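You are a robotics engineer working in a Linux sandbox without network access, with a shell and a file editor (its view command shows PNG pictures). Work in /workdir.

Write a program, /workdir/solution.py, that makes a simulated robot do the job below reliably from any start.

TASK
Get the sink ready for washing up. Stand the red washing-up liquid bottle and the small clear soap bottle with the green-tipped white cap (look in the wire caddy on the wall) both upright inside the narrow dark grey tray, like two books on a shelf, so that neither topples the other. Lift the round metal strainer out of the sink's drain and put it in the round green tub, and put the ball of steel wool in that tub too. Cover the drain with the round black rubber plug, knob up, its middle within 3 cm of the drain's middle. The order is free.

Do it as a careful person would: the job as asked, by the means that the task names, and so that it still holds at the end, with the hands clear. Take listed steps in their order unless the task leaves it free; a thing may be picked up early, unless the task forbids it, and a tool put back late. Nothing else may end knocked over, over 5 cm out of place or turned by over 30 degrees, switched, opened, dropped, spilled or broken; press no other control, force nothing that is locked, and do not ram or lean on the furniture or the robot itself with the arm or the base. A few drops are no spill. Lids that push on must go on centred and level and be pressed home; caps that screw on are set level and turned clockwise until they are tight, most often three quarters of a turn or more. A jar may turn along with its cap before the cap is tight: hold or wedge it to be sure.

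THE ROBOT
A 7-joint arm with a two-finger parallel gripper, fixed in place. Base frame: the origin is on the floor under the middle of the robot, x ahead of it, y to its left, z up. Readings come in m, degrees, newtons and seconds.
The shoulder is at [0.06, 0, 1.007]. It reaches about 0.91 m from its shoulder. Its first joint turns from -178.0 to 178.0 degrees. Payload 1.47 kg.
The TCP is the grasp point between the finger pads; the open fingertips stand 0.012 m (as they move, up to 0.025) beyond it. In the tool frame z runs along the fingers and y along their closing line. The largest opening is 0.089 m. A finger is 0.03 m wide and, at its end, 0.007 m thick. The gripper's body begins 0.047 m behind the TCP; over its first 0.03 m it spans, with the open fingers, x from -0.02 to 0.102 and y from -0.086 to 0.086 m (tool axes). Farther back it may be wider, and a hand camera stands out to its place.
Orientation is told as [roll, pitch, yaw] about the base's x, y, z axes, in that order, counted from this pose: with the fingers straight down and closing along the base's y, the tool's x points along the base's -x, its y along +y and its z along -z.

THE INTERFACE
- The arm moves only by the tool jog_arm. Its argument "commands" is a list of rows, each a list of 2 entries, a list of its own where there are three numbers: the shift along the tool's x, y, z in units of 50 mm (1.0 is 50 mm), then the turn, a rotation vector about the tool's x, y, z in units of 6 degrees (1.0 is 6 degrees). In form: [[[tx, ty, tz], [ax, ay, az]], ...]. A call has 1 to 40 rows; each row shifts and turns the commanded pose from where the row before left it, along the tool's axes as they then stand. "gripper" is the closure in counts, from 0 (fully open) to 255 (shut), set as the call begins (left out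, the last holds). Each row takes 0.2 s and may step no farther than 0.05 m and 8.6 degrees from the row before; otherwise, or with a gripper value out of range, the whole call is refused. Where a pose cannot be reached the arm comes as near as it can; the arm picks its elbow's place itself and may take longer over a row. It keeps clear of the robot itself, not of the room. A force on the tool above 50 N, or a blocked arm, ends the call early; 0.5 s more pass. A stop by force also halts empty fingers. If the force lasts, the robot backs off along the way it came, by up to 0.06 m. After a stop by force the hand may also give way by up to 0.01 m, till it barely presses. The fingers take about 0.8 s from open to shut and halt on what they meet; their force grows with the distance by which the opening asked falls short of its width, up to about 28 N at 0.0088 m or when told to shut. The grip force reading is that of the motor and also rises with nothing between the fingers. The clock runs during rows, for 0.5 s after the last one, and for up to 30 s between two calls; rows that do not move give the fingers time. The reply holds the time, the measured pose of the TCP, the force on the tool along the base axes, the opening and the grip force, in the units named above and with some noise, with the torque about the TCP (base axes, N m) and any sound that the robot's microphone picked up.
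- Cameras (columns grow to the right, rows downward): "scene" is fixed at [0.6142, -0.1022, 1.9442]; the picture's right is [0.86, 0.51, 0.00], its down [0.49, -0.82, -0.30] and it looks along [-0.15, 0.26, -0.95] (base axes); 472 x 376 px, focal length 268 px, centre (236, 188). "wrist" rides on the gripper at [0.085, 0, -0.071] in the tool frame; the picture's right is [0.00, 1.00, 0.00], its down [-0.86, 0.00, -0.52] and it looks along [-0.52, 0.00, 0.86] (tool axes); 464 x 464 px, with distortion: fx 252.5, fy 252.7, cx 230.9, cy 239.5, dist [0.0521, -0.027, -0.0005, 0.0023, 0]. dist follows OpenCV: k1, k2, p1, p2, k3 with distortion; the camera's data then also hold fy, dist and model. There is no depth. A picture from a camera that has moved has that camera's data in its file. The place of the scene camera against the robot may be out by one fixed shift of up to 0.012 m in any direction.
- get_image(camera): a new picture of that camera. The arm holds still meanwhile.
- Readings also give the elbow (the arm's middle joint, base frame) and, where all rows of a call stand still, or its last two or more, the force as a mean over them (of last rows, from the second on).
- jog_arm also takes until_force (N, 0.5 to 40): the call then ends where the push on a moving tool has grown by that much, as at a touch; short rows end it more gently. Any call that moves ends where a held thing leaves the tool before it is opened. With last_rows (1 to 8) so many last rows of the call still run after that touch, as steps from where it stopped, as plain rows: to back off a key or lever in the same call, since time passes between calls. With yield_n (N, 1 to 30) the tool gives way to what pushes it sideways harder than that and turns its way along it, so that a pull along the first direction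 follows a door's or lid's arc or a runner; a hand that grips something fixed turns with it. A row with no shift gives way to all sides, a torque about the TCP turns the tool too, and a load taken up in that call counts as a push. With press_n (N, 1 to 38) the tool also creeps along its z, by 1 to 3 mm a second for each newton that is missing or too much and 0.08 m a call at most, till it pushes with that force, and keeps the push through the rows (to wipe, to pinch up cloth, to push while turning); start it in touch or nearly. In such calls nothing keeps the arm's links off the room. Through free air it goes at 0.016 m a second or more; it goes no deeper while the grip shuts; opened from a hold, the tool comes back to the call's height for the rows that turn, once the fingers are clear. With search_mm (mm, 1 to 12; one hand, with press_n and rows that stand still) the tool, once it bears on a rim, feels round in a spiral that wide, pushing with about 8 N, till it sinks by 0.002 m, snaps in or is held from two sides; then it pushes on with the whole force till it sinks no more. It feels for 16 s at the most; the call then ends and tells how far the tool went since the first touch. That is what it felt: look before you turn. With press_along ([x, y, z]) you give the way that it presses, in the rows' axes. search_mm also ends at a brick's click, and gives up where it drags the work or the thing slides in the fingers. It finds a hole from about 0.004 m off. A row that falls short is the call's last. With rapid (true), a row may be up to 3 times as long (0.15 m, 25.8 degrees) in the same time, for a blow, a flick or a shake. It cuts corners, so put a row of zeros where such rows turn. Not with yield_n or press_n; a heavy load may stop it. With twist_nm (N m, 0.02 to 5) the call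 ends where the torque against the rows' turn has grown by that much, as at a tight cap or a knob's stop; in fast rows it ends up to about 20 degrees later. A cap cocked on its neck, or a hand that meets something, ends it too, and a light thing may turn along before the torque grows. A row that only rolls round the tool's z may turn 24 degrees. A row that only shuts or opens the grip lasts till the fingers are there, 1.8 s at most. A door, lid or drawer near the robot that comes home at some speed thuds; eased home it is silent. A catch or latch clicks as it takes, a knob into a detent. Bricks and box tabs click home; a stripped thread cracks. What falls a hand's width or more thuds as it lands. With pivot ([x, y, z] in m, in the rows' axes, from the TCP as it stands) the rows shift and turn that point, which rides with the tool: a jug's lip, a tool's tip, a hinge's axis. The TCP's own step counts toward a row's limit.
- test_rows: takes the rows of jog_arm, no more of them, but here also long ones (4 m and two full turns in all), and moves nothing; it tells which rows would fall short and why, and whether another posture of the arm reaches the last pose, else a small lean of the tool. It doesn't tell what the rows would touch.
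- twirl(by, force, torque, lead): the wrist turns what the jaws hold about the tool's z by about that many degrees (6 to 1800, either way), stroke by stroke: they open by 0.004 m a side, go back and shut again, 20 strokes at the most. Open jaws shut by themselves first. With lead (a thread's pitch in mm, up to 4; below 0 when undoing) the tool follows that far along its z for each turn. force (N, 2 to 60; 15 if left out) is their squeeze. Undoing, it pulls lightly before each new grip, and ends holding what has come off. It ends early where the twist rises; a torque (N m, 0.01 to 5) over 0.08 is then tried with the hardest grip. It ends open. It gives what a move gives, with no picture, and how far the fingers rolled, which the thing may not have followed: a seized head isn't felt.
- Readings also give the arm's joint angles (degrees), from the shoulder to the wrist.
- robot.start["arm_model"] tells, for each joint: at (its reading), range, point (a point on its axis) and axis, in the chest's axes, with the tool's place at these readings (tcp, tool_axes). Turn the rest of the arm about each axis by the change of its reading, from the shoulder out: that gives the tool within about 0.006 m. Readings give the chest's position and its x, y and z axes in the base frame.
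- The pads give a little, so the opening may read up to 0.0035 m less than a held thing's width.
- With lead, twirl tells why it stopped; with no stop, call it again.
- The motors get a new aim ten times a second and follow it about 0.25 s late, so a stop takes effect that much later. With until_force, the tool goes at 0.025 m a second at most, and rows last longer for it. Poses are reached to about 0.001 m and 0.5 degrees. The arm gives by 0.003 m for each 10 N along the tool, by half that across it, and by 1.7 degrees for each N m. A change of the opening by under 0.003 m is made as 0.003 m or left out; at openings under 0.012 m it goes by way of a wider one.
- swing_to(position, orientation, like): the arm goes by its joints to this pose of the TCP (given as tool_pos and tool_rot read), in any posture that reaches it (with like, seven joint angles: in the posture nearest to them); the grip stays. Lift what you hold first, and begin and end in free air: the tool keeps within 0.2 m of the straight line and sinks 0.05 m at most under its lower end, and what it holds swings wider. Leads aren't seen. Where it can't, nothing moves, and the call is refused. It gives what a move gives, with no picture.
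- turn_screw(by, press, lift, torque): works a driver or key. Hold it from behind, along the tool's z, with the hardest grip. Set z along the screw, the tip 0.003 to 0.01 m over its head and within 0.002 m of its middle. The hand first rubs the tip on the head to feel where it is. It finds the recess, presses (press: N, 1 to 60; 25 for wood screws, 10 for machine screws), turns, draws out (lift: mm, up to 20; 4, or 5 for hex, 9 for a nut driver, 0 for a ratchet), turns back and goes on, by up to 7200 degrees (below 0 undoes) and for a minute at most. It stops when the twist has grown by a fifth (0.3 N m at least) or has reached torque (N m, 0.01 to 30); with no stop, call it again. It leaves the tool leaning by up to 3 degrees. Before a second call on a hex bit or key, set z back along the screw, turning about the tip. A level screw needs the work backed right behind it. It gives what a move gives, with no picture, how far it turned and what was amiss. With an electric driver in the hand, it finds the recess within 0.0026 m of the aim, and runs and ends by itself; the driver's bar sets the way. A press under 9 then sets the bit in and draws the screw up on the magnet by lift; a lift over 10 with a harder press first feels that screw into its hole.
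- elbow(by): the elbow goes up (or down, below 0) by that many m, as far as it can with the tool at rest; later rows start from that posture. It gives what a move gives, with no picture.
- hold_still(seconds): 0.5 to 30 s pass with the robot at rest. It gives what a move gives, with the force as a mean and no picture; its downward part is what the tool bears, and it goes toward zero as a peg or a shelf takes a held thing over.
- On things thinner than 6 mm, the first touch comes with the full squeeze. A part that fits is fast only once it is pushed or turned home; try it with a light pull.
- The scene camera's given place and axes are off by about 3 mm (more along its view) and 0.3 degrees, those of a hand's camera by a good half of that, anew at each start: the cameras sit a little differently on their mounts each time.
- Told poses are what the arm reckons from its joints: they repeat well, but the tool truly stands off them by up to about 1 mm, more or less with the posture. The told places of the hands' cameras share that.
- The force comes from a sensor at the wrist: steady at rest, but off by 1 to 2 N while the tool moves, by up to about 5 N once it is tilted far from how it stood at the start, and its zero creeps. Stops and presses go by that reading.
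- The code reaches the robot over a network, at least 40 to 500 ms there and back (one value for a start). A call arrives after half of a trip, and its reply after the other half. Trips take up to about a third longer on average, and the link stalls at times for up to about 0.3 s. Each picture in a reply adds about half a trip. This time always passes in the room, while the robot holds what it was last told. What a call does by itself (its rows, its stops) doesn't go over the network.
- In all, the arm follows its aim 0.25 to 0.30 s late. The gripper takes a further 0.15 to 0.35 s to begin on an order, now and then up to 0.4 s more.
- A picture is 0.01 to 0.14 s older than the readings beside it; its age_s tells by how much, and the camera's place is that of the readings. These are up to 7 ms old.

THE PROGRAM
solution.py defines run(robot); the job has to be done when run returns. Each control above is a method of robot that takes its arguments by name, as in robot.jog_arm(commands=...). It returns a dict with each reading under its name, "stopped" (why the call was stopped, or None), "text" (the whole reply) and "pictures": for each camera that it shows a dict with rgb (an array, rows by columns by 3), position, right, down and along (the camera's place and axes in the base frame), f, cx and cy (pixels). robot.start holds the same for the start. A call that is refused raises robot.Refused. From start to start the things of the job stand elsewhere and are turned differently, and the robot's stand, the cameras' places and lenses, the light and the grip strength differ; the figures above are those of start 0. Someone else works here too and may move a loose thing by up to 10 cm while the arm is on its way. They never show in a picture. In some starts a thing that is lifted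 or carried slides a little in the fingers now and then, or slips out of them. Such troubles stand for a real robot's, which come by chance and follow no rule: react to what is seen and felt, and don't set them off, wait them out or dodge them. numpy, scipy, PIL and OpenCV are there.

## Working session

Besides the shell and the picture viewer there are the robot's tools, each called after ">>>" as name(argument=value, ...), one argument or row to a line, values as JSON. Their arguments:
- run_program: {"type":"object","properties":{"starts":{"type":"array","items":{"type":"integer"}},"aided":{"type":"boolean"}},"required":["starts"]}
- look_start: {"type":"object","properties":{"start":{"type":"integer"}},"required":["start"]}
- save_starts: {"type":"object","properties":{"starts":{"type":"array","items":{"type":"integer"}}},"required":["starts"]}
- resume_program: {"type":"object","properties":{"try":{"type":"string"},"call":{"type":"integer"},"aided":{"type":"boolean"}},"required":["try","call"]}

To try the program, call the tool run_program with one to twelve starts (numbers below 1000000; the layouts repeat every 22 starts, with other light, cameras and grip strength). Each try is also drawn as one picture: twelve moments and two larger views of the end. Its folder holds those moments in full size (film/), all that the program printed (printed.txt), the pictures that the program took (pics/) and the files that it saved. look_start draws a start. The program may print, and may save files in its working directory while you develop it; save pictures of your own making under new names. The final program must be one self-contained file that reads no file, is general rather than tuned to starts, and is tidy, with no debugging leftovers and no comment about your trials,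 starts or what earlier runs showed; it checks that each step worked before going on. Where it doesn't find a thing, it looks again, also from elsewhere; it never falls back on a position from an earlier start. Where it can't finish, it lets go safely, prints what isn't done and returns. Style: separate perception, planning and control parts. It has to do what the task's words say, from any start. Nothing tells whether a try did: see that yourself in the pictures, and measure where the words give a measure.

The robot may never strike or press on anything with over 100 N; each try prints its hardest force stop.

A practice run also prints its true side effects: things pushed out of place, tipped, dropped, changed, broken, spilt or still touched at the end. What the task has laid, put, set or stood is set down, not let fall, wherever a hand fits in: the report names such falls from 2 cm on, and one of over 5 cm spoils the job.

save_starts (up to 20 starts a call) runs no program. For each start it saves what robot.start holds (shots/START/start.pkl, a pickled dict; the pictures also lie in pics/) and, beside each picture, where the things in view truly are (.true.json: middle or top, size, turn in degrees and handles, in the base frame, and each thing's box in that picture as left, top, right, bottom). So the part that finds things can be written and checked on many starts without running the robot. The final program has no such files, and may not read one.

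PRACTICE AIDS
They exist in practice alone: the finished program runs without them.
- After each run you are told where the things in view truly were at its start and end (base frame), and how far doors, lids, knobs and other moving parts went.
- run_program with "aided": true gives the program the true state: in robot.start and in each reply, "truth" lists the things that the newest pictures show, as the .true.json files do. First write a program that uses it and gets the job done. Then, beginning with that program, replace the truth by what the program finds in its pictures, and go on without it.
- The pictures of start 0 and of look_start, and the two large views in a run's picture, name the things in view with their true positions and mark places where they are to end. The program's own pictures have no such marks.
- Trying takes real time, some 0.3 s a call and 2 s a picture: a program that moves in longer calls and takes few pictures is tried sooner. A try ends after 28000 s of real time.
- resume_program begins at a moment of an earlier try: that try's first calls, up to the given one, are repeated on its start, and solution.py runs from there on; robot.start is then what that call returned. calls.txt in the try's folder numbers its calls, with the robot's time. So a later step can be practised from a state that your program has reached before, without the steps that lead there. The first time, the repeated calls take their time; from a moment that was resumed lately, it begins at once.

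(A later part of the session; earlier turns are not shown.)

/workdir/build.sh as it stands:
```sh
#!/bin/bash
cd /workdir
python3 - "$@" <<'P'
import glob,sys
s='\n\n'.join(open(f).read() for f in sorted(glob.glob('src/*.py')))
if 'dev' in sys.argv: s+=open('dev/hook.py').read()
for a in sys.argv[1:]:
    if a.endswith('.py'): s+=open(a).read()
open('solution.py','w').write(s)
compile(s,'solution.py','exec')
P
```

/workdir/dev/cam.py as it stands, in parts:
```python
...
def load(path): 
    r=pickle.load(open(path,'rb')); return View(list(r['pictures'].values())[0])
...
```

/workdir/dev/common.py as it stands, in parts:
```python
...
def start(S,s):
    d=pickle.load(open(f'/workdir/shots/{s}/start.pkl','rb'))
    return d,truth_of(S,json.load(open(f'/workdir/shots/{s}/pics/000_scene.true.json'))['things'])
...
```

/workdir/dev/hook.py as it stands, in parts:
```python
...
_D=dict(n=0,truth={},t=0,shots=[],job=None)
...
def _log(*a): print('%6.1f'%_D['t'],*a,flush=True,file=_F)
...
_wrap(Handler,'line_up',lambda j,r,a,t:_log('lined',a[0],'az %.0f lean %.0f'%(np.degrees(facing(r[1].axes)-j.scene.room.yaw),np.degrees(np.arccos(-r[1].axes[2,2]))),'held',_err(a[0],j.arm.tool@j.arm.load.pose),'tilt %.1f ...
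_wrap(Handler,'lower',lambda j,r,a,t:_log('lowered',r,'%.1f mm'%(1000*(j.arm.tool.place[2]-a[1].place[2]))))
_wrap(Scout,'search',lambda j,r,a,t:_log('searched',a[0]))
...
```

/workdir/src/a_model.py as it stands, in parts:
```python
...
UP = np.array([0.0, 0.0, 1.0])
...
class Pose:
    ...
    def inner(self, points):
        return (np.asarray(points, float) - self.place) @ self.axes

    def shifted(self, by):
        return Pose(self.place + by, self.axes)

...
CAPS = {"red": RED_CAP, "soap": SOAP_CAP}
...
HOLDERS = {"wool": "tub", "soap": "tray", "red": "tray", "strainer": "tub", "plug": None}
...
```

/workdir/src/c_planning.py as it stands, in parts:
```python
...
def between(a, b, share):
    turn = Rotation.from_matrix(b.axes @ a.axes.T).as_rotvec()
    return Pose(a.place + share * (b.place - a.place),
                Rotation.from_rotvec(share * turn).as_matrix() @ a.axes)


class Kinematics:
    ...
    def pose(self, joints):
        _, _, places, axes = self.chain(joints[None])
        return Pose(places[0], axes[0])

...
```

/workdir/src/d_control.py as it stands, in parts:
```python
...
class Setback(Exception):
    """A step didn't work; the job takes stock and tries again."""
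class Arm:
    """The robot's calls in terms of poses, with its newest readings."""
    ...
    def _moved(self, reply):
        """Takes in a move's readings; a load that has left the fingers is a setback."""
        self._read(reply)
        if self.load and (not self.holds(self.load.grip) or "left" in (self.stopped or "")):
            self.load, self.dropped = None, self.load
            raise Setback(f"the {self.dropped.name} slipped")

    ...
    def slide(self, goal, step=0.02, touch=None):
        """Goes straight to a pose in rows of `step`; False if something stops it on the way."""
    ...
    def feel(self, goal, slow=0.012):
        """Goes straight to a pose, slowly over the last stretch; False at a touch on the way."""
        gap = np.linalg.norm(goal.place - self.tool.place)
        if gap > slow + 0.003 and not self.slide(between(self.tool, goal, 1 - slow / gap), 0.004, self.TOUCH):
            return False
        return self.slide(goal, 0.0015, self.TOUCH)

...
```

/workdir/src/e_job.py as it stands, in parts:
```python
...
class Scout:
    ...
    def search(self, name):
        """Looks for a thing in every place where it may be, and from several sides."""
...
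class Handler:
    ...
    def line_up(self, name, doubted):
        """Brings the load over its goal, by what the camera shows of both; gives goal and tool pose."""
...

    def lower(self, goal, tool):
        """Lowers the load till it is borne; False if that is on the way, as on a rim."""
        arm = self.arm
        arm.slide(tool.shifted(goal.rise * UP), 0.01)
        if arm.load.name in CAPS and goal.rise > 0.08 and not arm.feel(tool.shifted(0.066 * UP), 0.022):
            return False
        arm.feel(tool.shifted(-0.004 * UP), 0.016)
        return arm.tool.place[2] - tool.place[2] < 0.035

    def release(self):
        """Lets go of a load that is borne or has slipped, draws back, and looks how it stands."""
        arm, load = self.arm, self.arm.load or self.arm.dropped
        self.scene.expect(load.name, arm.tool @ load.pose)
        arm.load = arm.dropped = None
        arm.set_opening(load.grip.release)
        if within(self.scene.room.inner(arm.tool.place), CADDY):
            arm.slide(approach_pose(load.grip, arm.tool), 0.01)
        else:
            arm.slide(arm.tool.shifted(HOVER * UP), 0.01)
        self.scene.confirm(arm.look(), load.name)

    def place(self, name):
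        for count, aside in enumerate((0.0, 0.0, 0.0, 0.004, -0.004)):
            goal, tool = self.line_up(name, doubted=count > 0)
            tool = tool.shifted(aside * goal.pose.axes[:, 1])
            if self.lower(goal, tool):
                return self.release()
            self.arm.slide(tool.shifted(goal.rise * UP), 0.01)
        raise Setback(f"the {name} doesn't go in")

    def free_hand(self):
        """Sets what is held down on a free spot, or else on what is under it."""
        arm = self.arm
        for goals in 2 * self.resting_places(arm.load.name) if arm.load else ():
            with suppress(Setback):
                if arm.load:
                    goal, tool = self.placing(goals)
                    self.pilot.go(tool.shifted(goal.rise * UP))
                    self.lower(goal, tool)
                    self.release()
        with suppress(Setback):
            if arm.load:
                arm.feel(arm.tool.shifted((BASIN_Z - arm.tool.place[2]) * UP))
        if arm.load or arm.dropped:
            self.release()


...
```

```bash
cd /workdir && grep -v "^ *[0-9.]* *pic\|find " runs/016_start28/log.txt | cut -c1-150 | head -120
```

```text
   6.1 room err 2.4 -1.1 0.0 yaw 0.4
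  18.2 soap err 2.6 0.7 -0.5 yaw 2.0
  18.2 searched soap
  25.3 order soap red wool strainer plug 1 cpu 7.7
  47.1 grasp soap az 24 lean 48 err -0.5 -1.0 -0.5 yaw 2.0
  54.6    jog_arm [0.7382, 0.0457, 1.0601] w 0.0308 F [-0.4, 0.5, 0.2]  
  66.8 lined soap az 23 lean 48 held err -1.3 -1.5 -0.7 yaw 1.6 truetilt 1 tilt 0.2
  80.7    jog_arm [0.5241, -0.4436, 0.9407] w 0.0308 F [-0.5, 0.5, 0.7]  stopped in row 11: TOUCH's l
  80.7 lowered True -0.4 mm
  83.1    REST soap [0.531, -0.44, 0.875] tilt 0
  85.5 placed soap cpu 0.5
  91.5 order red wool strainer plug 1 cpu 2.3
 102.6 grasp red az -97 lean 30 err -2.1 0.2 0.5 yaw -0.8
 110.7    jog_arm [0.2967, -0.5344, 1.0375] w 0.0304 F [-0.3, 0.4, 0.3]  
 119.7 lined red az -25 lean 30 held err 1.9 0.4 0.2 yaw -1.4 tilt 0.1
 132.9    jog_arm [0.5284, -0.533, 1.0415] w 0.0304 F [-0.6, 0.4, 0.6]  stopped in row 11: TOUCH's l
 132.9 lowered True 0.0 mm
 135.5    REST red [0.532, -0.533, 0.925] tilt 0
 137.9 placed red cpu 0.6
 143.0 order wool strainer plug 1 cpu 0.0
 154.3 grasp wool az 3 lean 43 err -3.1 -0.2 0.0
 161.8    jog_arm [0.4903, -0.654, 0.8588] w 0.0444 F [-0.7, 0.3, 0.4]  
 171.4 lined wool az -69 lean 36 held err -3.5 3.5 -0.1 truetilt 14 tilt 14.7
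 173.1    TRUTH tub [0.355, -0.754, 0.852] -> [0.355, -0.758, 0.852] yaw 111.0 111.0 tilt 0
 173.1    jog_arm [0.3636, -0.7799, 0.9343] w 0.026 F [-0.7, 0.3, 0.5]  stopped in row 1: the held thing left the tool; the commanded pose is now the 
 173.1 SETBACK in lower the wool slipped
 173.1 SETBACK in place the wool slipped
 175.9    REST wool [0.323, -0.768, 0.845] tilt 60
 184.1 order strainer plug 1 cpu 0.0
 196.2 grasp strainer az 89 lean 30 err 0.5 -1.1 0.0
 203.9    jog_arm [0.5474, -0.0118, 0.6497] w 0.0077 F [-0.7, 0.4, 0.1]  
 216.8 lined strainer az -69 lean 30 held err -0.6 1.5 -0.9 tilt 0.2
 221.4    jog_arm [0.3521, -0.7501, 0.8963] w 0.0079 F [-0.8, 0.2, -0.1]  stopped in row 12: TOUCH's l
 221.4 lowered False 37.6 mm
 227.2 lined strainer az -69 lean 30 held err 0.6 2.1 -1.3 truetilt 3 tilt 0.2
 231.9    jog_arm [0.3524, -0.751, 0.8956] w 0.0079 F [-0.6, 0.6, 1.2]  stopped in row 13: TOUCH's l
 231.9 lowered False 36.9 mm
 237.6 lined strainer az -69 lean 30 held err -0.1 1.5 -1.2 truetilt 3 tilt 0.2
 242.2    jog_arm [0.3519, -0.7512, 0.8957] w 0.0079 F [-0.3, 0.6, 0.8]  stopped in row 13: TOUCH's l
 242.2 lowered False 37.0 mm
 247.9 lined strainer az -69 lean 30 held err 0.8 1.8 -0.8 truetilt 3 tilt 0.2
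 252.6    jog_arm [0.3515, -0.7473, 0.8954] w 0.0079 F [-0.4, 0.7, 0.8]  stopped in row 13: TOUCH's l
 252.6 lowered False 36.7 mm
 258.2 lined strainer az -69 lean 30 held err -0.2 1.8 -1.0 truetilt 3 tilt 0.1
 263.0    jog_arm [0.3505, -0.7549, 0.8955] w 0.0079 F [-0.8, 0.7, 1.1]  stopped in row 12: TOUCH's l
 263.0 lowered False 36.8 mm
 264.6 SETBACK in place the strainer doesn't go in
 264.6 ASIDE [-0.163 -0.572  0.82 ] lies False az -61 lean 30
 274.3    jog_arm [0.3861, -0.5696, 0.8531] w 0.0077 F [-0.8, 0.3, 0.0]  stopped in row 11: TOUCH's l
 274.3 lowered True -0.6 mm
 276.7    REST strainer [0.39, -0.578, 0.833] tilt 0
 284.2 order strainer plug 1 cpu 0.0
 293.1 grasp strainer az -61 lean 30 err -5.5 -4.8 0.0
 300.6    TRUTH strainer [0.39, -0.578, 0.833] -> [0.383, -0.582, 0.833] yaw 119.0 118.0 tilt 0
 300.6    jog_arm [0.381, -0.5765, 0.8546] w 0.0077 F [-0.5, 0.7, 0.7]  
 309.0 lined strainer az -69 lean 30 held err 0.9 -1.4 -0.8 tilt 0.1
 313.7    jog_arm [0.3517, -0.7514, 0.8967] w 0.0079 F [-0.7, 0.3, 0.1]  stopped in row 13: TOUCH's l
 313.7 lowered False 37.1 mm
 319.3 lined strainer az -69 lean 30 held err 1.2 -1.2 0.2 truetilt 3 tilt 0.1
 323.9    jog_arm [0.3517, -0.751, 0.8971] w 0.0079 F [-0.6, 0.7, 1.1]  stopped in row 12: TOUCH's l
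 323.9 lowered False 37.5 mm
 329.5 lined strainer az -69 lean 30 held err 0.9 -1.2 -1.7 truetilt 3 tilt 0.1
 334.2    jog_arm [0.3524, -0.7515, 0.8966] w 0.0079 F [-0.5, 0.6, 0.6]  stopped in row 13: TOUCH's l
 334.2 lowered False 37.0 mm
 340.0 lined strainer az -69 lean 30 held err 1.9 -0.6 -0.6 truetilt 5 tilt 0.0
 344.6    jog_arm [0.351, -0.7473, 0.8963] w 0.0079 F [-0.5, 0.5, 1.0]  stopped in row 12: TOUCH's l
 344.6 lowered False 36.7 mm
 350.2 lined strainer az -69 lean 30 held err 1.0 -1.4 1.1 truetilt 2 tilt 0.0
 354.8    jog_arm [0.3513, -0.755, 0.8981] w 0.0079 F [-0.5, 0.6, 0.4]  stopped in row 12: TOUCH's l
 354.8 lowered False 38.5 mm
 356.4 SETBACK in place the strainer doesn't go in
 356.4 ASIDE [-0.163 -0.572  0.82 ] lies False az -61 lean 30
 365.1    jog_arm [0.3869, -0.5705, 0.8628] w 0.0079 F [-0.5, 0.8, 1.2]  stopped in row 6: TOUCH's li
 365.1 lowered True 8.2 mm
 367.6    REST strainer [0.389, -0.575, 0.833] tilt 0
 374.9 order strainer plug 1 cpu 0.0
 384.7 searched strainer
 393.3 grasp strainer az -61 lean 30 err -5.4 -3.1 0.0
 400.8    TRUTH strainer [0.389, -0.575, 0.833] -> [0.382, -0.578, 0.833] yaw 110.0 110.0 tilt 0
 400.8    jog_arm [0.3792, -0.5712, 0.855] w 0.0077 F [-1.0, 0.6, 0.5]  
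 408.9 lined strainer az -69 lean 30 held err 0.4 -0.2 -1.4 tilt 0.2
 413.6    jog_arm [0.3511, -0.7512, 0.8978] w 0.0077 F [-0.5, 0.4, 0.3]  stopped in row 13: TOUCH's l
 413.6 lowered False 37.8 mm
 419.3 lined strainer az -69 lean 30 held err 1.3 -0.3 0.4 truetilt 3 tilt 0.1
 423.7    jog_arm [0.3515, -0.7505, 0.8974] w 0.0079 F [-0.5, 0.5, 0.4]  stopped in row 12: TOUCH's l
 423.7 lowered False 37.4 mm
 429.4 lined strainer az -69 lean 30 held err 2.2 -0.3 -0.6 truetilt 4 tilt 0.1
 434.1    jog_arm [0.3503, -0.7513, 0.897] w 0.0079 F [-0.4, 0.6, 1.0]  stopped in row 13: TOUCH's l
 434.1 lowered False 37.0 mm
 439.9 lined strainer az -69 lean 30 held err 1.4 -0.6 -0.2 truetilt 5 tilt 0.0
 444.4    jog_arm [0.3504, -0.7467, 0.8971] w 0.0079 F [-0.4, 0.4, 0.8]  stopped in row 13: TOUCH's l
 444.4 lowered False 37.1 mm
 450.0 lined strainer az -69 lean 30 held err 1.5 -0.3 -0.8 truetilt 6 tilt 0.1
 454.8    jog_arm [0.3511, -0.7546, 0.8966] w 0.0079 F [-0.4, 0.4, 1.0]  stopped in row 13: TOUCH's l
 454.8 lowered False 36.6 mm
 456.3 SETBACK in place the strainer doesn't go in
 456.3 ASIDE [-0.163 -0.572  0.82 ] lies False az -61 lean 30
 466.1    jog_arm [0.3859, -0.5704, 0.8553] w 0.0077 F [-0.5, 0.4, -0.2]  stopped in row 11: TOUCH's l
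 466.1 lowered True 0.3 mm
 468.5    REST strainer [0.389, -0.578, 0.833] tilt 0
 475.7 order strainer plug 1 cpu 0.0
 485.2 searched strainer
 500.4 searched strainer
 513.4 searched strainer
 522.0 grasp strainer az -61 lean 30 err -5.0 -3.4 0.0
 529.8    TRUTH strainer [0.389, -0.578, 0.833] -> [0.383, -0.581, 0.833] yaw 110.0 110.0 tilt 0
 529.8    jog_arm [0.3806, -0.575, 0.8546] w 0.0077 F [-0.6, -0.2, 0.6]  
 538.9 lined strainer az -69 lean 30 held err 1.3 -2.0 7.9 truetilt 3 tilt 0.2
 543.0    jog_arm [0.3509, -0.7522, 0.9064] w 0.0079 F [-0.3, -0.2, -0.1]  stopped in row 10: TOUCH's l
 543.0 lowered False 46.8 mm
 549.3 lined strainer az -69 lean 30 held err 1.4 -1.7 7.8 truetilt 3 tilt 0.0
 553.6    jog_arm [0.351, -0.7527, 0.9058] w 0.0079 F [-0.4, -0.2, 0.0]  stopped in row 10: TOUCH's l
 553.6 lowered False 46.2 mm
 559.2 lined strainer az -69 lean 30 held err 2.4 -2.8 7.5 truetilt 5 tilt 0.0
 563.4    jog_arm [0.3505, -0.7518, 0.9053] w 0.0079 F [-0.4, 0.0, 0.5]  stopped in row 10: TOUCH's l
 563.4 lowered False 45.7 mm
 569.1 lined strainer az -69 lean 30 held err 2.2 -2.7 8.3 truetilt 3 tilt 0.1
 573.2    jog_arm [0.3501, -0.748, 0.9055] w 0.0079 F [-0.7, -0.3, 0.0]  stopped in row 10: TOUCH's l
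 573.2 lowered False 45.9 mm
 578.8 lined strainer az -69 lean 30 held err 1.8 -2.2 7.7 truetilt 6 tilt 0.0
```

```bash
cd /workdir && grep -v "^ *[0-9.]* *pic" runs/016_start31/log.txt | cut -c1-150 | head -90
```

```text
   0.0     find red 0.45 sup 1.00 vis 0.77 err 0.5 -8.6 0.5 yaw 8.2
   0.0     find tray 0.45 sup 0.99 vis 1.00 
   0.0     find tub 0.45 sup 0.80 vis 1.00 err 2.9 -7.1 0.0
   0.0     find plug 0.45 sup 0.86 vis 1.00 err 0.8 -7.5 -0.5 truetilt 1
   6.0     find strainer 0.02 sup 0.78 vis 1.00 err 2.5 1.0 0.0
   6.0 room err 4.1 1.5 0.0 yaw 0.1
  10.6     find soap 0.09 sup 1.00 vis 1.00 err 2.0 -0.8 -0.5 yaw -90.0
  13.0     find soap 0.04 sup 0.89 vis 1.00 err 3.5 1.2 -0.5 yaw -90.0
  15.5     find soap 0.04 sup 1.00 vis 1.00 err 2.0 0.5 -0.5 yaw -90.0
  18.0     find soap 0.04 sup 0.97 vis 1.00 err 2.8 0.9 -0.5 yaw -90.0
  18.0 soap err 2.8 0.9 -0.5 yaw -2.0
  18.0 searched soap
  25.5     find red 0.04 sup 0.98 vis 0.67 err 0.8 -0.6 0.5 yaw 2.1
  25.5     find tray 0.04 sup 0.65 vis 1.00 err 2.5 -1.2 0.0 yaw 1.0
  25.5     find tub 0.04 sup 0.72 vis 1.00 err 1.2 -1.7 0.0
  25.5     find plug 0.04 sup 0.89 vis 1.00 err 1.3 1.0 -0.5 truetilt 1
  25.5     find wool 0.45 sup 0.86 vis 1.00 err -2.5 1.4 0.0
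  25.5 order wool soap red strainer plug 1 cpu 7.7
  40.6     find wool 0.04 sup 1.00 vis 1.00 err -1.2 -1.5 0.0
  44.5     find wool 0.04 sup 1.00 vis 1.00 err -0.6 -1.5 0.0
  44.5 grasp wool az 21 lean 20 err -0.6 -1.5 0.0
  52.4    jog_arm [0.4944, -0.5131, 0.8501] w 0.0464 F [-0.2, -0.1, 0.0]  
  58.5     find tub 0.04 sup 1.00 vis 0.86 err 1.8 -1.6 0.0
  60.5     find tub 0.04 sup 0.95 vis 0.69 err 1.4 -1.5 0.0
  60.5 lined wool az -67 lean 10 held err 0.3 0.8 -0.4 truetilt 10 tilt 9.7
  69.0 lowered True -3.3 mm
  71.7    REST wool [0.344, -0.65, 0.839] tilt 0
  74.1     find tub contents 0.060
  74.1 placed wool cpu 0.7
  79.8     find red 0.04 sup 0.99 vis 0.66 err 0.5 -0.4 0.5 yaw 1.9
  79.8     find tray 0.04 sup 0.61 vis 1.00 err 2.6 -1.0 0.0 yaw 1.1
  79.8     find tub 0.04 sup 0.70 vis 1.00 err 0.9 -1.7 0.0
  79.8     find plug 0.04 sup 0.87 vis 1.00 err 1.2 1.1 -0.5 truetilt 1
  79.8 order soap red strainer plug 1 cpu 0.7
  87.7     find soap 0.04 sup 1.00 vis 1.00 err 1.4 0.2 -0.5 yaw -90.0
  91.6     find soap 0.04 sup 1.00 vis 1.00 err 1.0 0.1 -0.5 yaw -90.0
  91.6 grasp soap az 16 lean 48 err 1.0 0.1 -0.5 yaw -2.0
  99.5    jog_arm [0.7399, 0.198, 1.0604] w 0.0304 F [-0.5, 0.4, -0.2]  
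 112.7     find tray 0.04 sup 0.69 vis 0.82 err -0.1 -0.3 0.0 yaw 0.7
 115.8     find tray 0.04 sup 0.06 vis 0.32 err 1.9 6.4 0.0 yaw 16.7
 115.8 lined soap az 34 lean 48 held err 0.4 -0.1 -0.7 yaw -2.2 tilt 0.2
 129.1    jog_arm [0.5032, -0.2801, 0.9408] w 0.0304 F [-0.3, 0.5, -0.1]  stopped in row 11: TOUCH's l
 129.1 lowered True -0.6 mm
 131.5    REST soap [0.507, -0.277, 0.875] tilt 0
 134.0     find soap 0.04 sup 1.00 vis 1.00 err 1.1 0.2 0.5 yaw 72.0
 134.0 placed soap cpu 0.6
 140.3     find red 0.04 sup 0.99 vis 0.66 err 0.1 -0.6 0.5 yaw 2.6
 140.3     find tray 0.04 sup 0.66 vis 0.92 err 2.0 0.2 0.0 yaw 1.3
 140.3     find tub 0.04 sup 0.71 vis 1.00 err 0.6 -1.7 0.0
 140.3     find plug 0.04 sup 0.89 vis 1.00 err 1.0 1.2 -0.5 truetilt 1
 140.3 order red strainer plug 1 cpu 0.0
 145.5     find red 0.04 sup 1.00 vis 0.64 err 0.1 0.1 0.5 yaw 2.2
 149.4     find red 0.04 sup 1.00 vis 0.65 err 0.1 0.3 0.5 yaw 0.6
 149.4 grasp red az -34 lean 25 err 0.1 0.3 0.5 yaw 0.6
 157.4    jog_arm [0.2591, -0.401, 1.0376] w 0.0304 F [-0.6, 0.3, -0.2]  
 165.2     find tray 0.04 sup 0.98 vis 0.64 err 1.0 -0.1 0.0 yaw 1.1
 169.1     find tray 0.04 sup 0.00 vis 0.32 err 3.2 1.3 0.0 yaw -1.4
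 169.1 lined red az -71 lean 25 held err -0.2 1.4 0.5 yaw 0.1 tilt 0.2
 183.2    jog_arm [0.5351, -0.3633, 1.0417] w 0.0304 F [-0.6, 0.3, -0.4]  stopped in row 10: TOUCH's l
 183.2 lowered True 0.1 mm
 185.8    REST red [0.535, -0.366, 0.925] tilt 0
 188.2     find red 0.04 sup 0.84 vis 0.64 err 0.3 0.7 0.5 yaw 6.5
 188.2 placed red cpu 0.7
 193.3     find tray 0.04 sup 0.65 vis 0.70 err 1.8 -1.1 0.0 yaw 0.1
 193.3     find tub 0.04 sup 0.71 vis 1.00 err 1.2 -2.1 0.0
 193.3     find plug 0.04 sup 0.88 vis 1.00 err 1.3 1.1 -0.5 truetilt 1
 193.3 order strainer plug 1 cpu 0.0
 202.0     find strainer 0.04 sup 1.00 vis 1.00 err 0.2 0.5 0.0
 206.7     find strainer 0.04 sup 0.98 vis 1.00 err 1.1 0.7 0.0
 206.7 grasp strainer az 17 lean 10 err 1.1 0.7 0.0
 214.6    jog_arm [0.5465, 0.1467, 0.6483] w 0.0077 F [-0.5, 0.2, -0.3]  
 224.9     find tub 0.04 sup 1.00 vis 0.77 err 2.3 -1.0 0.0
 227.4     find tub 0.04 sup 0.90 vis 0.64 err 1.5 -1.2 0.0
 227.4 lined strainer az -37 lean 10 held err 1.0 -1.3 -0.2 tilt 0.3
 233.8    TRUTH wool [0.344, -0.65, 0.839] -> [0.348, -0.654, 0.839] yaw 179.0 178.0 tilt 0
 233.8    jog_arm [0.3174, -0.6147, 0.8754] w 0.0077 F [-0.4, 0.6, 0.8]  stopped in row 16: TOUCH's l
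 233.8 lowered True 18.1 mm
 236.2    REST strainer [0.321, -0.616, 0.85] tilt 31
 238.7     find tub contents 0.103
 238.7 placed strainer cpu 0.4
 244.4     find tray 0.04 sup 0.64 vis 0.70 err 1.8 -1.0 0.0 yaw 0.3
 244.4     find tub 0.04 sup 0.69 vis 1.00 err 1.2 -1.9 0.0
 244.4     find plug 0.04 sup 0.87 vis 1.00 err 1.3 1.1 -0.5 truetilt 1
 244.4 order plug 1 cpu 0.0
 249.2     find plug 0.04 sup 0.86 vis 1.00 err 1.2 0.3 -0.5 truetilt 1
 253.1     find plug 0.04 sup 0.64 vis 0.88 err 0.8 -0.6 -0.5 truetilt 1
 253.1 grasp plug az -41 lean 0 err 0.8 -0.6 -0.5 truetilt 1
 261.0    jog_arm [0.3193, -0.2262, 0.8592] w 0.0163 F [-0.5, 0.0, 0.2]  
 267.2 lined plug az 17 lean 0 held err 1.6 0.7 -0.6 truetilt 1 tilt 0.1
 273.9    jog_arm [0.5519, 0.1488, 0.6928] w 0.0163 F [-0.8, 0.2, 0.0]  stopped in row 10: TOUCH's l
```

```bash
cd /workdir && awk '$1>=165 && $1<=240' runs/016_start28/log.txt | cut -c1-170; cat dev/mv.py
```

```text
 165.1 picked wool cpu 1.2
 169.2   pic 22 place/line_up/look_past_load
 169.2     find tub 0.04 sup 0.63 vis 0.68 err 1.1 -1.8 0.0
 171.4   pic 23 place/line_up/look_past_load
 171.4     find tub 0.04 sup 0.80 vis 0.39 err -0.9 -1.8 0.0
 171.4 lined wool az -69 lean 36 held err -3.5 3.5 -0.1 truetilt 14 tilt 14.7
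 173.1    TRUTH tub [0.355, -0.754, 0.852] -> [0.355, -0.758, 0.852] yaw 111.0 111.0 tilt 0
 173.1    jog_arm [0.3636, -0.7799, 0.9343] w 0.026 F [-0.7, 0.3, 0.5]  stopped in row 1: the held thing left the tool; the commanded pose is now the measured one
 173.1 SETBACK in lower the wool slipped
 173.1 SETBACK in place the wool slipped
 175.9    REST wool [0.323, -0.768, 0.845] tilt 60
 178.4   pic 24 free_hand/release
 178.4     find tub contents 0.074
 184.1   pic 25 survey
 184.1     find tray 0.04 sup 0.56 vis 0.66 err 2.4 -1.4 0.0 yaw -0.3
 184.1     find tub 0.04 sup 0.68 vis 1.00 err -1.4 -5.6 0.0
 184.1     find plug 0.04 sup 0.92 vis 1.00 err -0.2 0.8 0.5
 184.1 order strainer plug 1 cpu 0.0
 192.4   pic 26 pick/close_in/is_at
 192.4     find strainer 0.04 sup 0.91 vis 1.00 err 1.0 0.4 0.0
 196.2   pic 27 pick/close_in/is_at
 196.2     find strainer 0.04 sup 0.99 vis 1.00 err 0.5 -1.1 0.0
 196.2 grasp strainer az 89 lean 30 err 0.5 -1.1 0.0
 203.9    jog_arm [0.5474, -0.0118, 0.6497] w 0.0077 F [-0.7, 0.4, 0.1]  
 207.4 picked strainer cpu 0.4
 214.6   pic 28 place/line_up/look_past_load
 214.6     find tub 0.04 sup 0.56 vis 0.73 err -2.6 -4.4 0.0
 216.8   pic 29 place/line_up/look_past_load
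 216.8     find tub 0.04 sup 0.58 vis 0.58 err 0.2 -2.8 0.0
 216.8 lined strainer az -69 lean 30 held err -0.6 1.5 -0.9 tilt 0.2
 221.4    jog_arm [0.3521, -0.7501, 0.8963] w 0.0079 F [-0.8, 0.2, -0.1]  stopped in row 12: TOUCH's l
 221.4 lowered False 37.6 mm
 224.8   pic 30 place/line_up/look_past_load
 224.8     find tub 0.04 sup 0.50 vis 0.76 err -1.9 -4.9 0.0
 227.2   pic 31 place/line_up/look_past_load
 227.2     find tub 0.04 sup 0.56 vis 0.58 err 0.0 -2.7 0.0
 227.2 lined strainer az -69 lean 30 held err 0.6 2.1 -1.3 truetilt 3 tilt 0.2
 231.9    jog_arm [0.3524, -0.751, 0.8956] w 0.0079 F [-0.6, 0.6, 1.2]  stopped in row 13: TOUCH's l
 231.9 lowered False 36.9 mm
 235.4   pic 32 place/line_up/look_past_load
 235.4     find tub 0.04 sup 0.51 vis 0.74 err 1.6 -3.6 0.0
 237.6   pic 33 place/line_up/look_past_load
 237.6     find tub 0.04 sup 0.50 vis 0.60 err 0.2 -3.3 0.0
 237.6 lined strainer az -69 lean 30 held err -0.1 1.5 -1.2 truetilt 3 tilt 0.2
import pickle,sys,cv2,numpy as np,glob
# usage: mv.py run cols scale numbers...
d=glob.glob('/workdir/runs/%s*'%sys.argv[1])[0]; cols,sc=int(sys.argv[2]),float(sys.argv[3])
ns=[]
for a in sys.argv[4:]:
    if '-' in a: x,y=a.split('-'); ns+=range(int(x),int(y)+1)
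    else: ns.append(int(a))
ims=[]
for n in ns:
    try: r=pickle.load(open(f'{d}/v{n:03d}.pkl','rb'))
    except FileNotFoundError: continue
    im=np.zeros((464,472,3),np.uint8); a=r['picture']['rgb'][:,:,::-1]; im[:a.shape[0],:a.shape[1]]=a
    im=cv2.resize(im,None,fx=sc,fy=sc,interpolation=cv2.INTER_CUBIC if sc>1 else cv2.INTER_AREA); cv2.putText(im,'%d %s'%(n,r['tag'][-28:]),(5,16),0,0.5,(0,255,255),1); ims.append(im)
while len(ims)%cols: ims.append(ims[0]*0)
cv2.imwrite('/workdir/view/a.png',np.vstack([np.hstack(ims[i:i+cols]) for i in range(0,len(ims),cols)]))
```

```bash
cd /workdir && python3 dev/mv.py 016_start28 3 1 22-25 28 29
```

```text
(no output)
```

View /workdir/view/a.png

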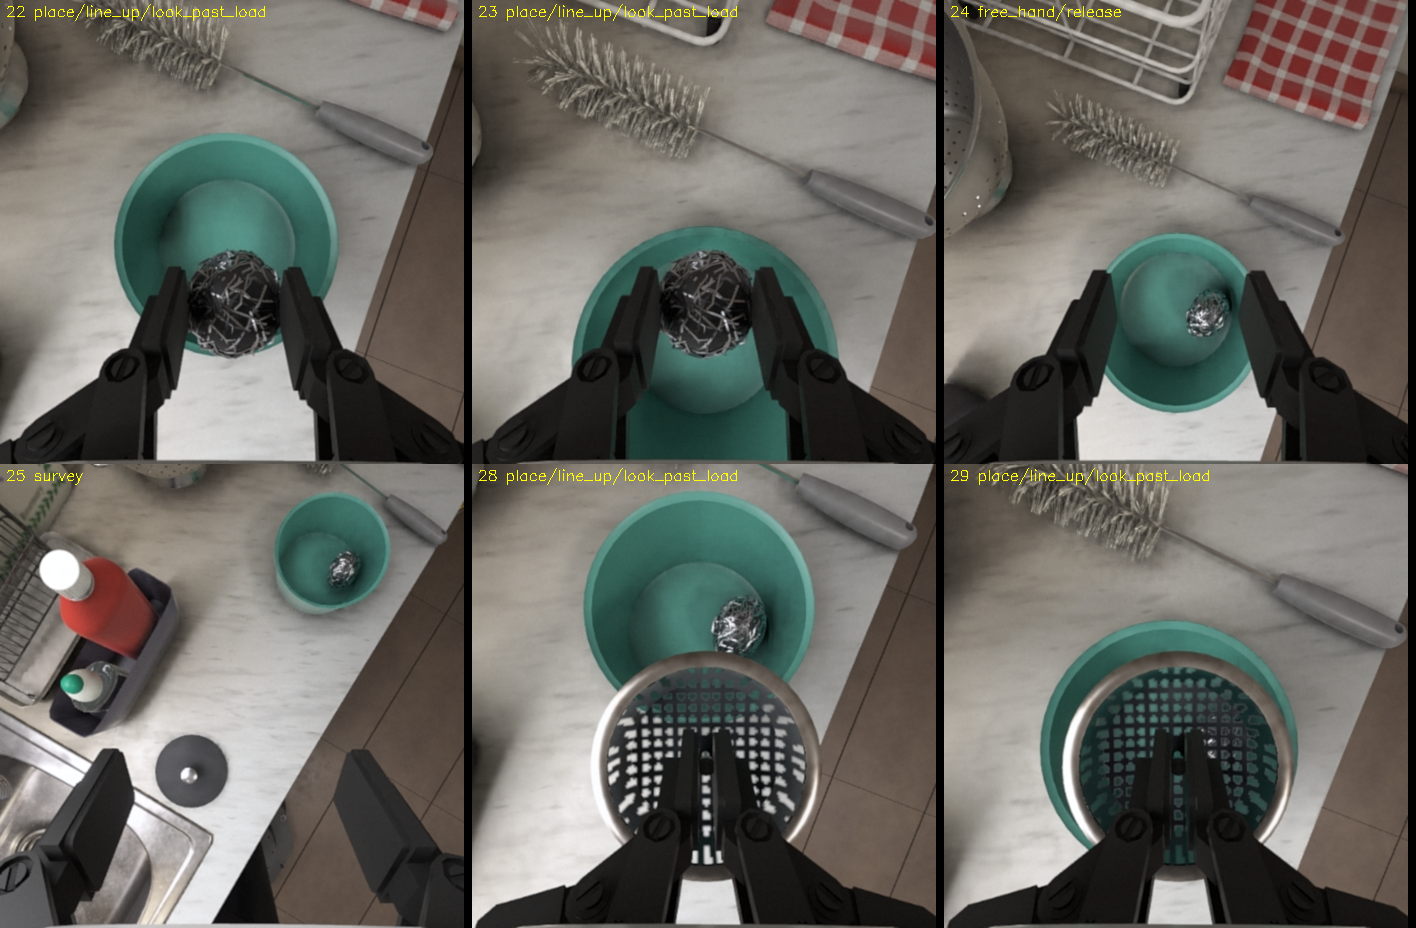

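```bash
cd /workdir && ls dev; grep -n "" runs/016_start28/calls.txt | awk '{print}' | sed -n 100,135p | cut -c1-170
```

```text
cam.py
common.py
dbg1.py
e1.py
e10.py
e2.py
e3.py
e4.py
e5.py
e6.py
e7.py
e8.py
e9.py
explib.py
hook.py
kin.py
mc.py
mc2.py
mc3.py
mc4.py
mont.py
mp.py
mv.py
sum.sh
t1.py
t10.py
t2.py
t3.py
t4.py
t5.py
t6.py
t7.py
t8.py
t9.py
tab.py
tab2.py
x_soap.py
100:100 196.4 s get_image
101:101 198.8 s jog_arm
102:102 201.3 s jog_arm
103:103 203.9 s jog_arm
104:104 207.4 s jog_arm
105:105 208.9 s swing_to
106:106 210.7 s swing_to
107:107 212.4 s swing_to
108:108 214.6 s swing_to
109:109 214.8 s get_image
110:110 216.8 s swing_to
111:111 217.0 s get_image
112:112 218.1 s jog_arm
113:113 221.4 s jog_arm
114:114 223.0 s jog_arm
115:115 224.8 s swing_to
116:116 225.2 s get_image
117:117 227.2 s swing_to
118:118 227.4 s get_image
119:119 228.6 s jog_arm
120:120 231.9 s jog_arm
121:121 233.6 s jog_arm
122:122 235.4 s swing_to
123:123 235.6 s get_image
124:124 237.6 s swing_to
125:125 237.8 s get_image
126:126 238.9 s jog_arm
127:127 242.2 s jog_arm
128:128 243.7 s jog_arm
129:129 245.6 s swing_to
130:130 245.8 s get_image
131:131 247.9 s swing_to
132:132 248.1 s get_image
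133:133 249.3 s jog_arm
134:134 252.6 s jog_arm
135:135 254.2 s jog_arm
```

```bash
cd /workdir && cat > solution.py <<'E'
def run(robot):
    still=[[0,0,0],[0,0,0]]
    r=robot.jog_arm(commands=[still]*6,gripper=186)
    print(r['tool_pos'],r['grip_width'],r.get('sound'))
    import numpy as np
    from scipy.spatial.transform import Rotation
    R=Rotation.from_euler('xyz',r['tool_rot'],degrees=True).as_matrix()@np.diag([-1.,1,-1])
    up=(R.T@[0,0,0.01]/0.05).tolist()
    r=robot.jog_arm(commands=[[up,[0,0,0]]]*8)
    print(r['tool_pos'],r.get('sound'))
    r=robot.get_image(camera='wrist')
    print([t for t in r['truth'] if t['name'] in('drain strainer','steel scourer')])
E
```

```text
(no output)
```

>>> resume_program(
  try="016_start28",
  call=113,
  aided=true,
)

```text
start 28: the program ran to its end; ended at 227 s after 3 calls; force stops 0; side effects: none; picture: runs/017_start28/film.png
truly, at the start (base frame, m): washing-up liquid bottle middle [0.298, -0.538, 0.921], turned 20.0 degrees; door tray top [0.531, -0.489, 0.824], turned 91.0 degrees; dish soap bottle middle [0.745, 0.05, 0.995], turned -90.0 degrees; drain strainer middle [0.547, -0.003, 0.629], turned -90.0 degrees; small plastic tub middle [0.355, -0.754, 0.852], turned 111.0 degrees; steel scourer middle [0.5, -0.66, 0.835], turned -90.0 degrees; sink plug middle [0.365, -0.388, 0.835], turned 166.0 degrees; plug hole top [0.547, -0.003, 0.654], turned -90.0 degrees; dish brush middle [0.706, 0.139, 1.222], turned -90.0 degrees; mixer lever middle [0.7, -0.139, 1.071], turned to -0.0 degrees (shut 0.0, open 24.0); rubber band middle [0.674, -0.162, 1.025]; rubber band middle [0.677, -0.16, 1.025]; rubber band middle [0.68, -0.157, 1.025]; rubber band middle [0.683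, -0.155, 1.024]; hot-cold swing of the mixer lever middle [0.71, -0.131, 1.051], turned to 41.0 degrees (shut 41.0, open -41.0); soap bottle cap middle [0.745, 0.05, 1.051], turned -90.0 degrees
truly, at the end (base frame, m): washing-up liquid bottle middle [0.532, -0.533, 0.925], turned 92.0 degrees; dish soap bottle middle [0.531, -0.44, 0.875], turned -91.0 degrees; drain strainer middle [0.362, -0.75, 0.848], turned 126.0 degrees; small plastic tub middle [0.351, -0.759, 0.852], turned 111.0 degrees; steel scourer middle [0.312, -0.772, 0.845], turned -150.0 degrees; sink plug middle [0.365, -0.388, 0.835], turned 166.0 degrees; plug hole top [0.547, -0.003, 0.654], turned -90.0 degrees; bottle brush middle [0.38, -0.9, 0.852], turned 0.0 degrees; cap of the red washing-up liquid bottle middle [0.532, -0.533, 1.022], turned 92.0 degrees; colander middle [0.65, -0.81, 0.882], turned -90.0 degrees; storage tray middle [0.531, -0.489, 0.861], turned 91.0 degrees; soap bottle cap middle [0.531, -0.44, 0.932], turned -91.0 degrees; tea towel middle [0.315, -1.149, 0.823], its own corners [[0.23, -1.275, 0.821], [0.236, -1.277, 0.823], [0.235, -1.268, 0.824], [0.232, -1.266, 0.826]], 26% lying open; wire utensil holder middle [0.672, -0.472, 0.935], turned -90.0 degrees
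truly, parts that move: mixer lever turns from 0 (shut) to 24 (open) degrees: -0 at the start, -0 to -0 on the way, -0 at the end; hot-cold swing of the mixer lever turns from 41 (shut) to -41 (open) degrees: 41 at the start, 41 to 41 on the way, 41 at the end; swivel spout turns from 41 (shut) to 0 (open) degrees: 41 at the start, 41 to 41 on the way, 41 at the end; filter tap knob turns from 0 (shut) to 90 (open) degrees: -0 at the start, -0 to -0 on the way, -0 at the end
[0.3514, -0.7504, 0.8969] 0.0244 None
[0.3514, -0.7499, 0.9772] None
[{'name': 'drain strainer', 'centre': [0.362, -0.75, 0.848], 'size': [0.097, 0.097, 0.026], 'yaw': 126.0, 'tilt': 25, 'foot_top_z': [0.812, 0.884]}, {'name': 'steel scourer', 'centre': [0.312, -0.772, 0.845], 'size': [0.05, 0.05, 0.03], 'yaw': -150.0, 'tilt': 60, 'foot_top_z': [0.809, 0.881]}]
```

```bash
cd /workdir && python3 - <<'E'
p='src/e_job.py'; s=open(p).read()
old=s[s.index('    def lower(self, goal, tool):'):s.index('    def release(self):')]
new='''    def lower(self, goal, tool):
        """Lowers the load till something bears it; gives how far above its goal that is."""
        arm = self.arm
        arm.slide(tool.shifted(goal.rise * UP), 0.01)
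        into_tray = arm.load.name in CAPS and goal.rise > 0.08
        if not into_tray or arm.feel(tool.shifted(0.066 * UP), 0.022):
            arm.feel(tool.shifted(-0.004 * UP), 0.016)
        return arm.tool.place[2] - tool.place[2]

'''
s=s.replace(old,new)
old=s[s.index('    def place(self, name):'):s.index('    def free_hand(self):')]
new='''    def place(self, name):
        """Sets the load down at its goal.

        A high touch is taken for the holder's rim. If it comes again in the tub after a new look,
        the load rests on what already lies there.
        """
        for count, aside in enumerate((0.0, 0.0, 0.0, 0.004, -0.004)):
            goal, tool = self.line_up(name, doubted=count > 0)
            tool = tool.shifted(aside * goal.pose.axes[:, 1])
            if self.lower(goal, tool) < (0.052 if count and HOLDERS[name] == "tub" else 0.035):
                return self.release()
            self.arm.slide(tool.shifted(goal.rise * UP), 0.01)
        raise Setback(f"the {name} doesn't go in")

'''
s=s.replace(old,new)
open(p,'w').write(s)
p='dev/hook.py'; s=open(p).read()
s=s.replace("_log('lowered',r,'%.1f mm'%(1000*(j.arm.tool.place[2]-a[1].place[2])))","_log('lowered',r<0.035,'%.1f mm'%(1000*r))")
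open(p,'w').write(s)
E
cat > dev/x_drop.py <<'E'


# ---- experiment: the program itself lets a thing fall once, to practise the recovery
import os as _os, re as _re
_START=int(_re.search(r'start(\d+)',_os.getcwd()).group(1)) if _re.search(r'start(\d+)',_os.getcwd()) else 0
_PLAN=eval(open('/workdir/dev/drop_plan.txt').read()).get(_START) if _os.path.exists('/workdir/dev/drop_plan.txt') else PLAN.get(_START)
_X=dict(n=0,done=False)
def _drop(arm):
    _X['done']=True; _log('DROP',arm.load.name,_D['job'].scene.room.inner(arm.tool.place).round(3))
    arm.robot.jog_arm(commands=[arm.STILL]*3,gripper=0)
    arm._moved(arm.robot.jog_arm(commands=[arm.STILL]*6,gripper=255))
    arm.load,arm.dropped=None,arm.load
    raise Setback('forced')
def _due(arm):
    if _X['done'] or not _PLAN or not arm.load or arm.load.name!=_PLAN[0]: return False
    _X['n']+=1
    return _X['n']==_PLAN[1]
_sl,_sw=Arm.slide,Arm.swing
def _slide(self,goal,step=0.02,touch=None):
    if _due(self):
        _sl(self,between(self.tool,goal,_PLAN[2]),step,touch); _drop(self)
    return _sl(self,goal,step,touch)
def _swing(self,pose,joints):
    if _due(self):
        j=self.joints+_PLAN[2]*(joints-self.joints)
        _sw(self,_D['job'].planner.arm.pose(j),j); _drop(self)
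    return _sw(self,pose,joints)
Arm.slide,Arm.swing=_slide,_swing
E
cat > dev/drop_plan.txt <<'E'
{0:('soap',2,0.7),1:('soap',2,1.0),2:('soap',3,0.6),3:('soap',4,0.5),4:('red',2,0.5),5:('red',2,0.9),6:('red',3,0.7),8:('red',3,1.0)}
E
./build.sh dev dev/x_drop.py
```

```text
(no output)
```

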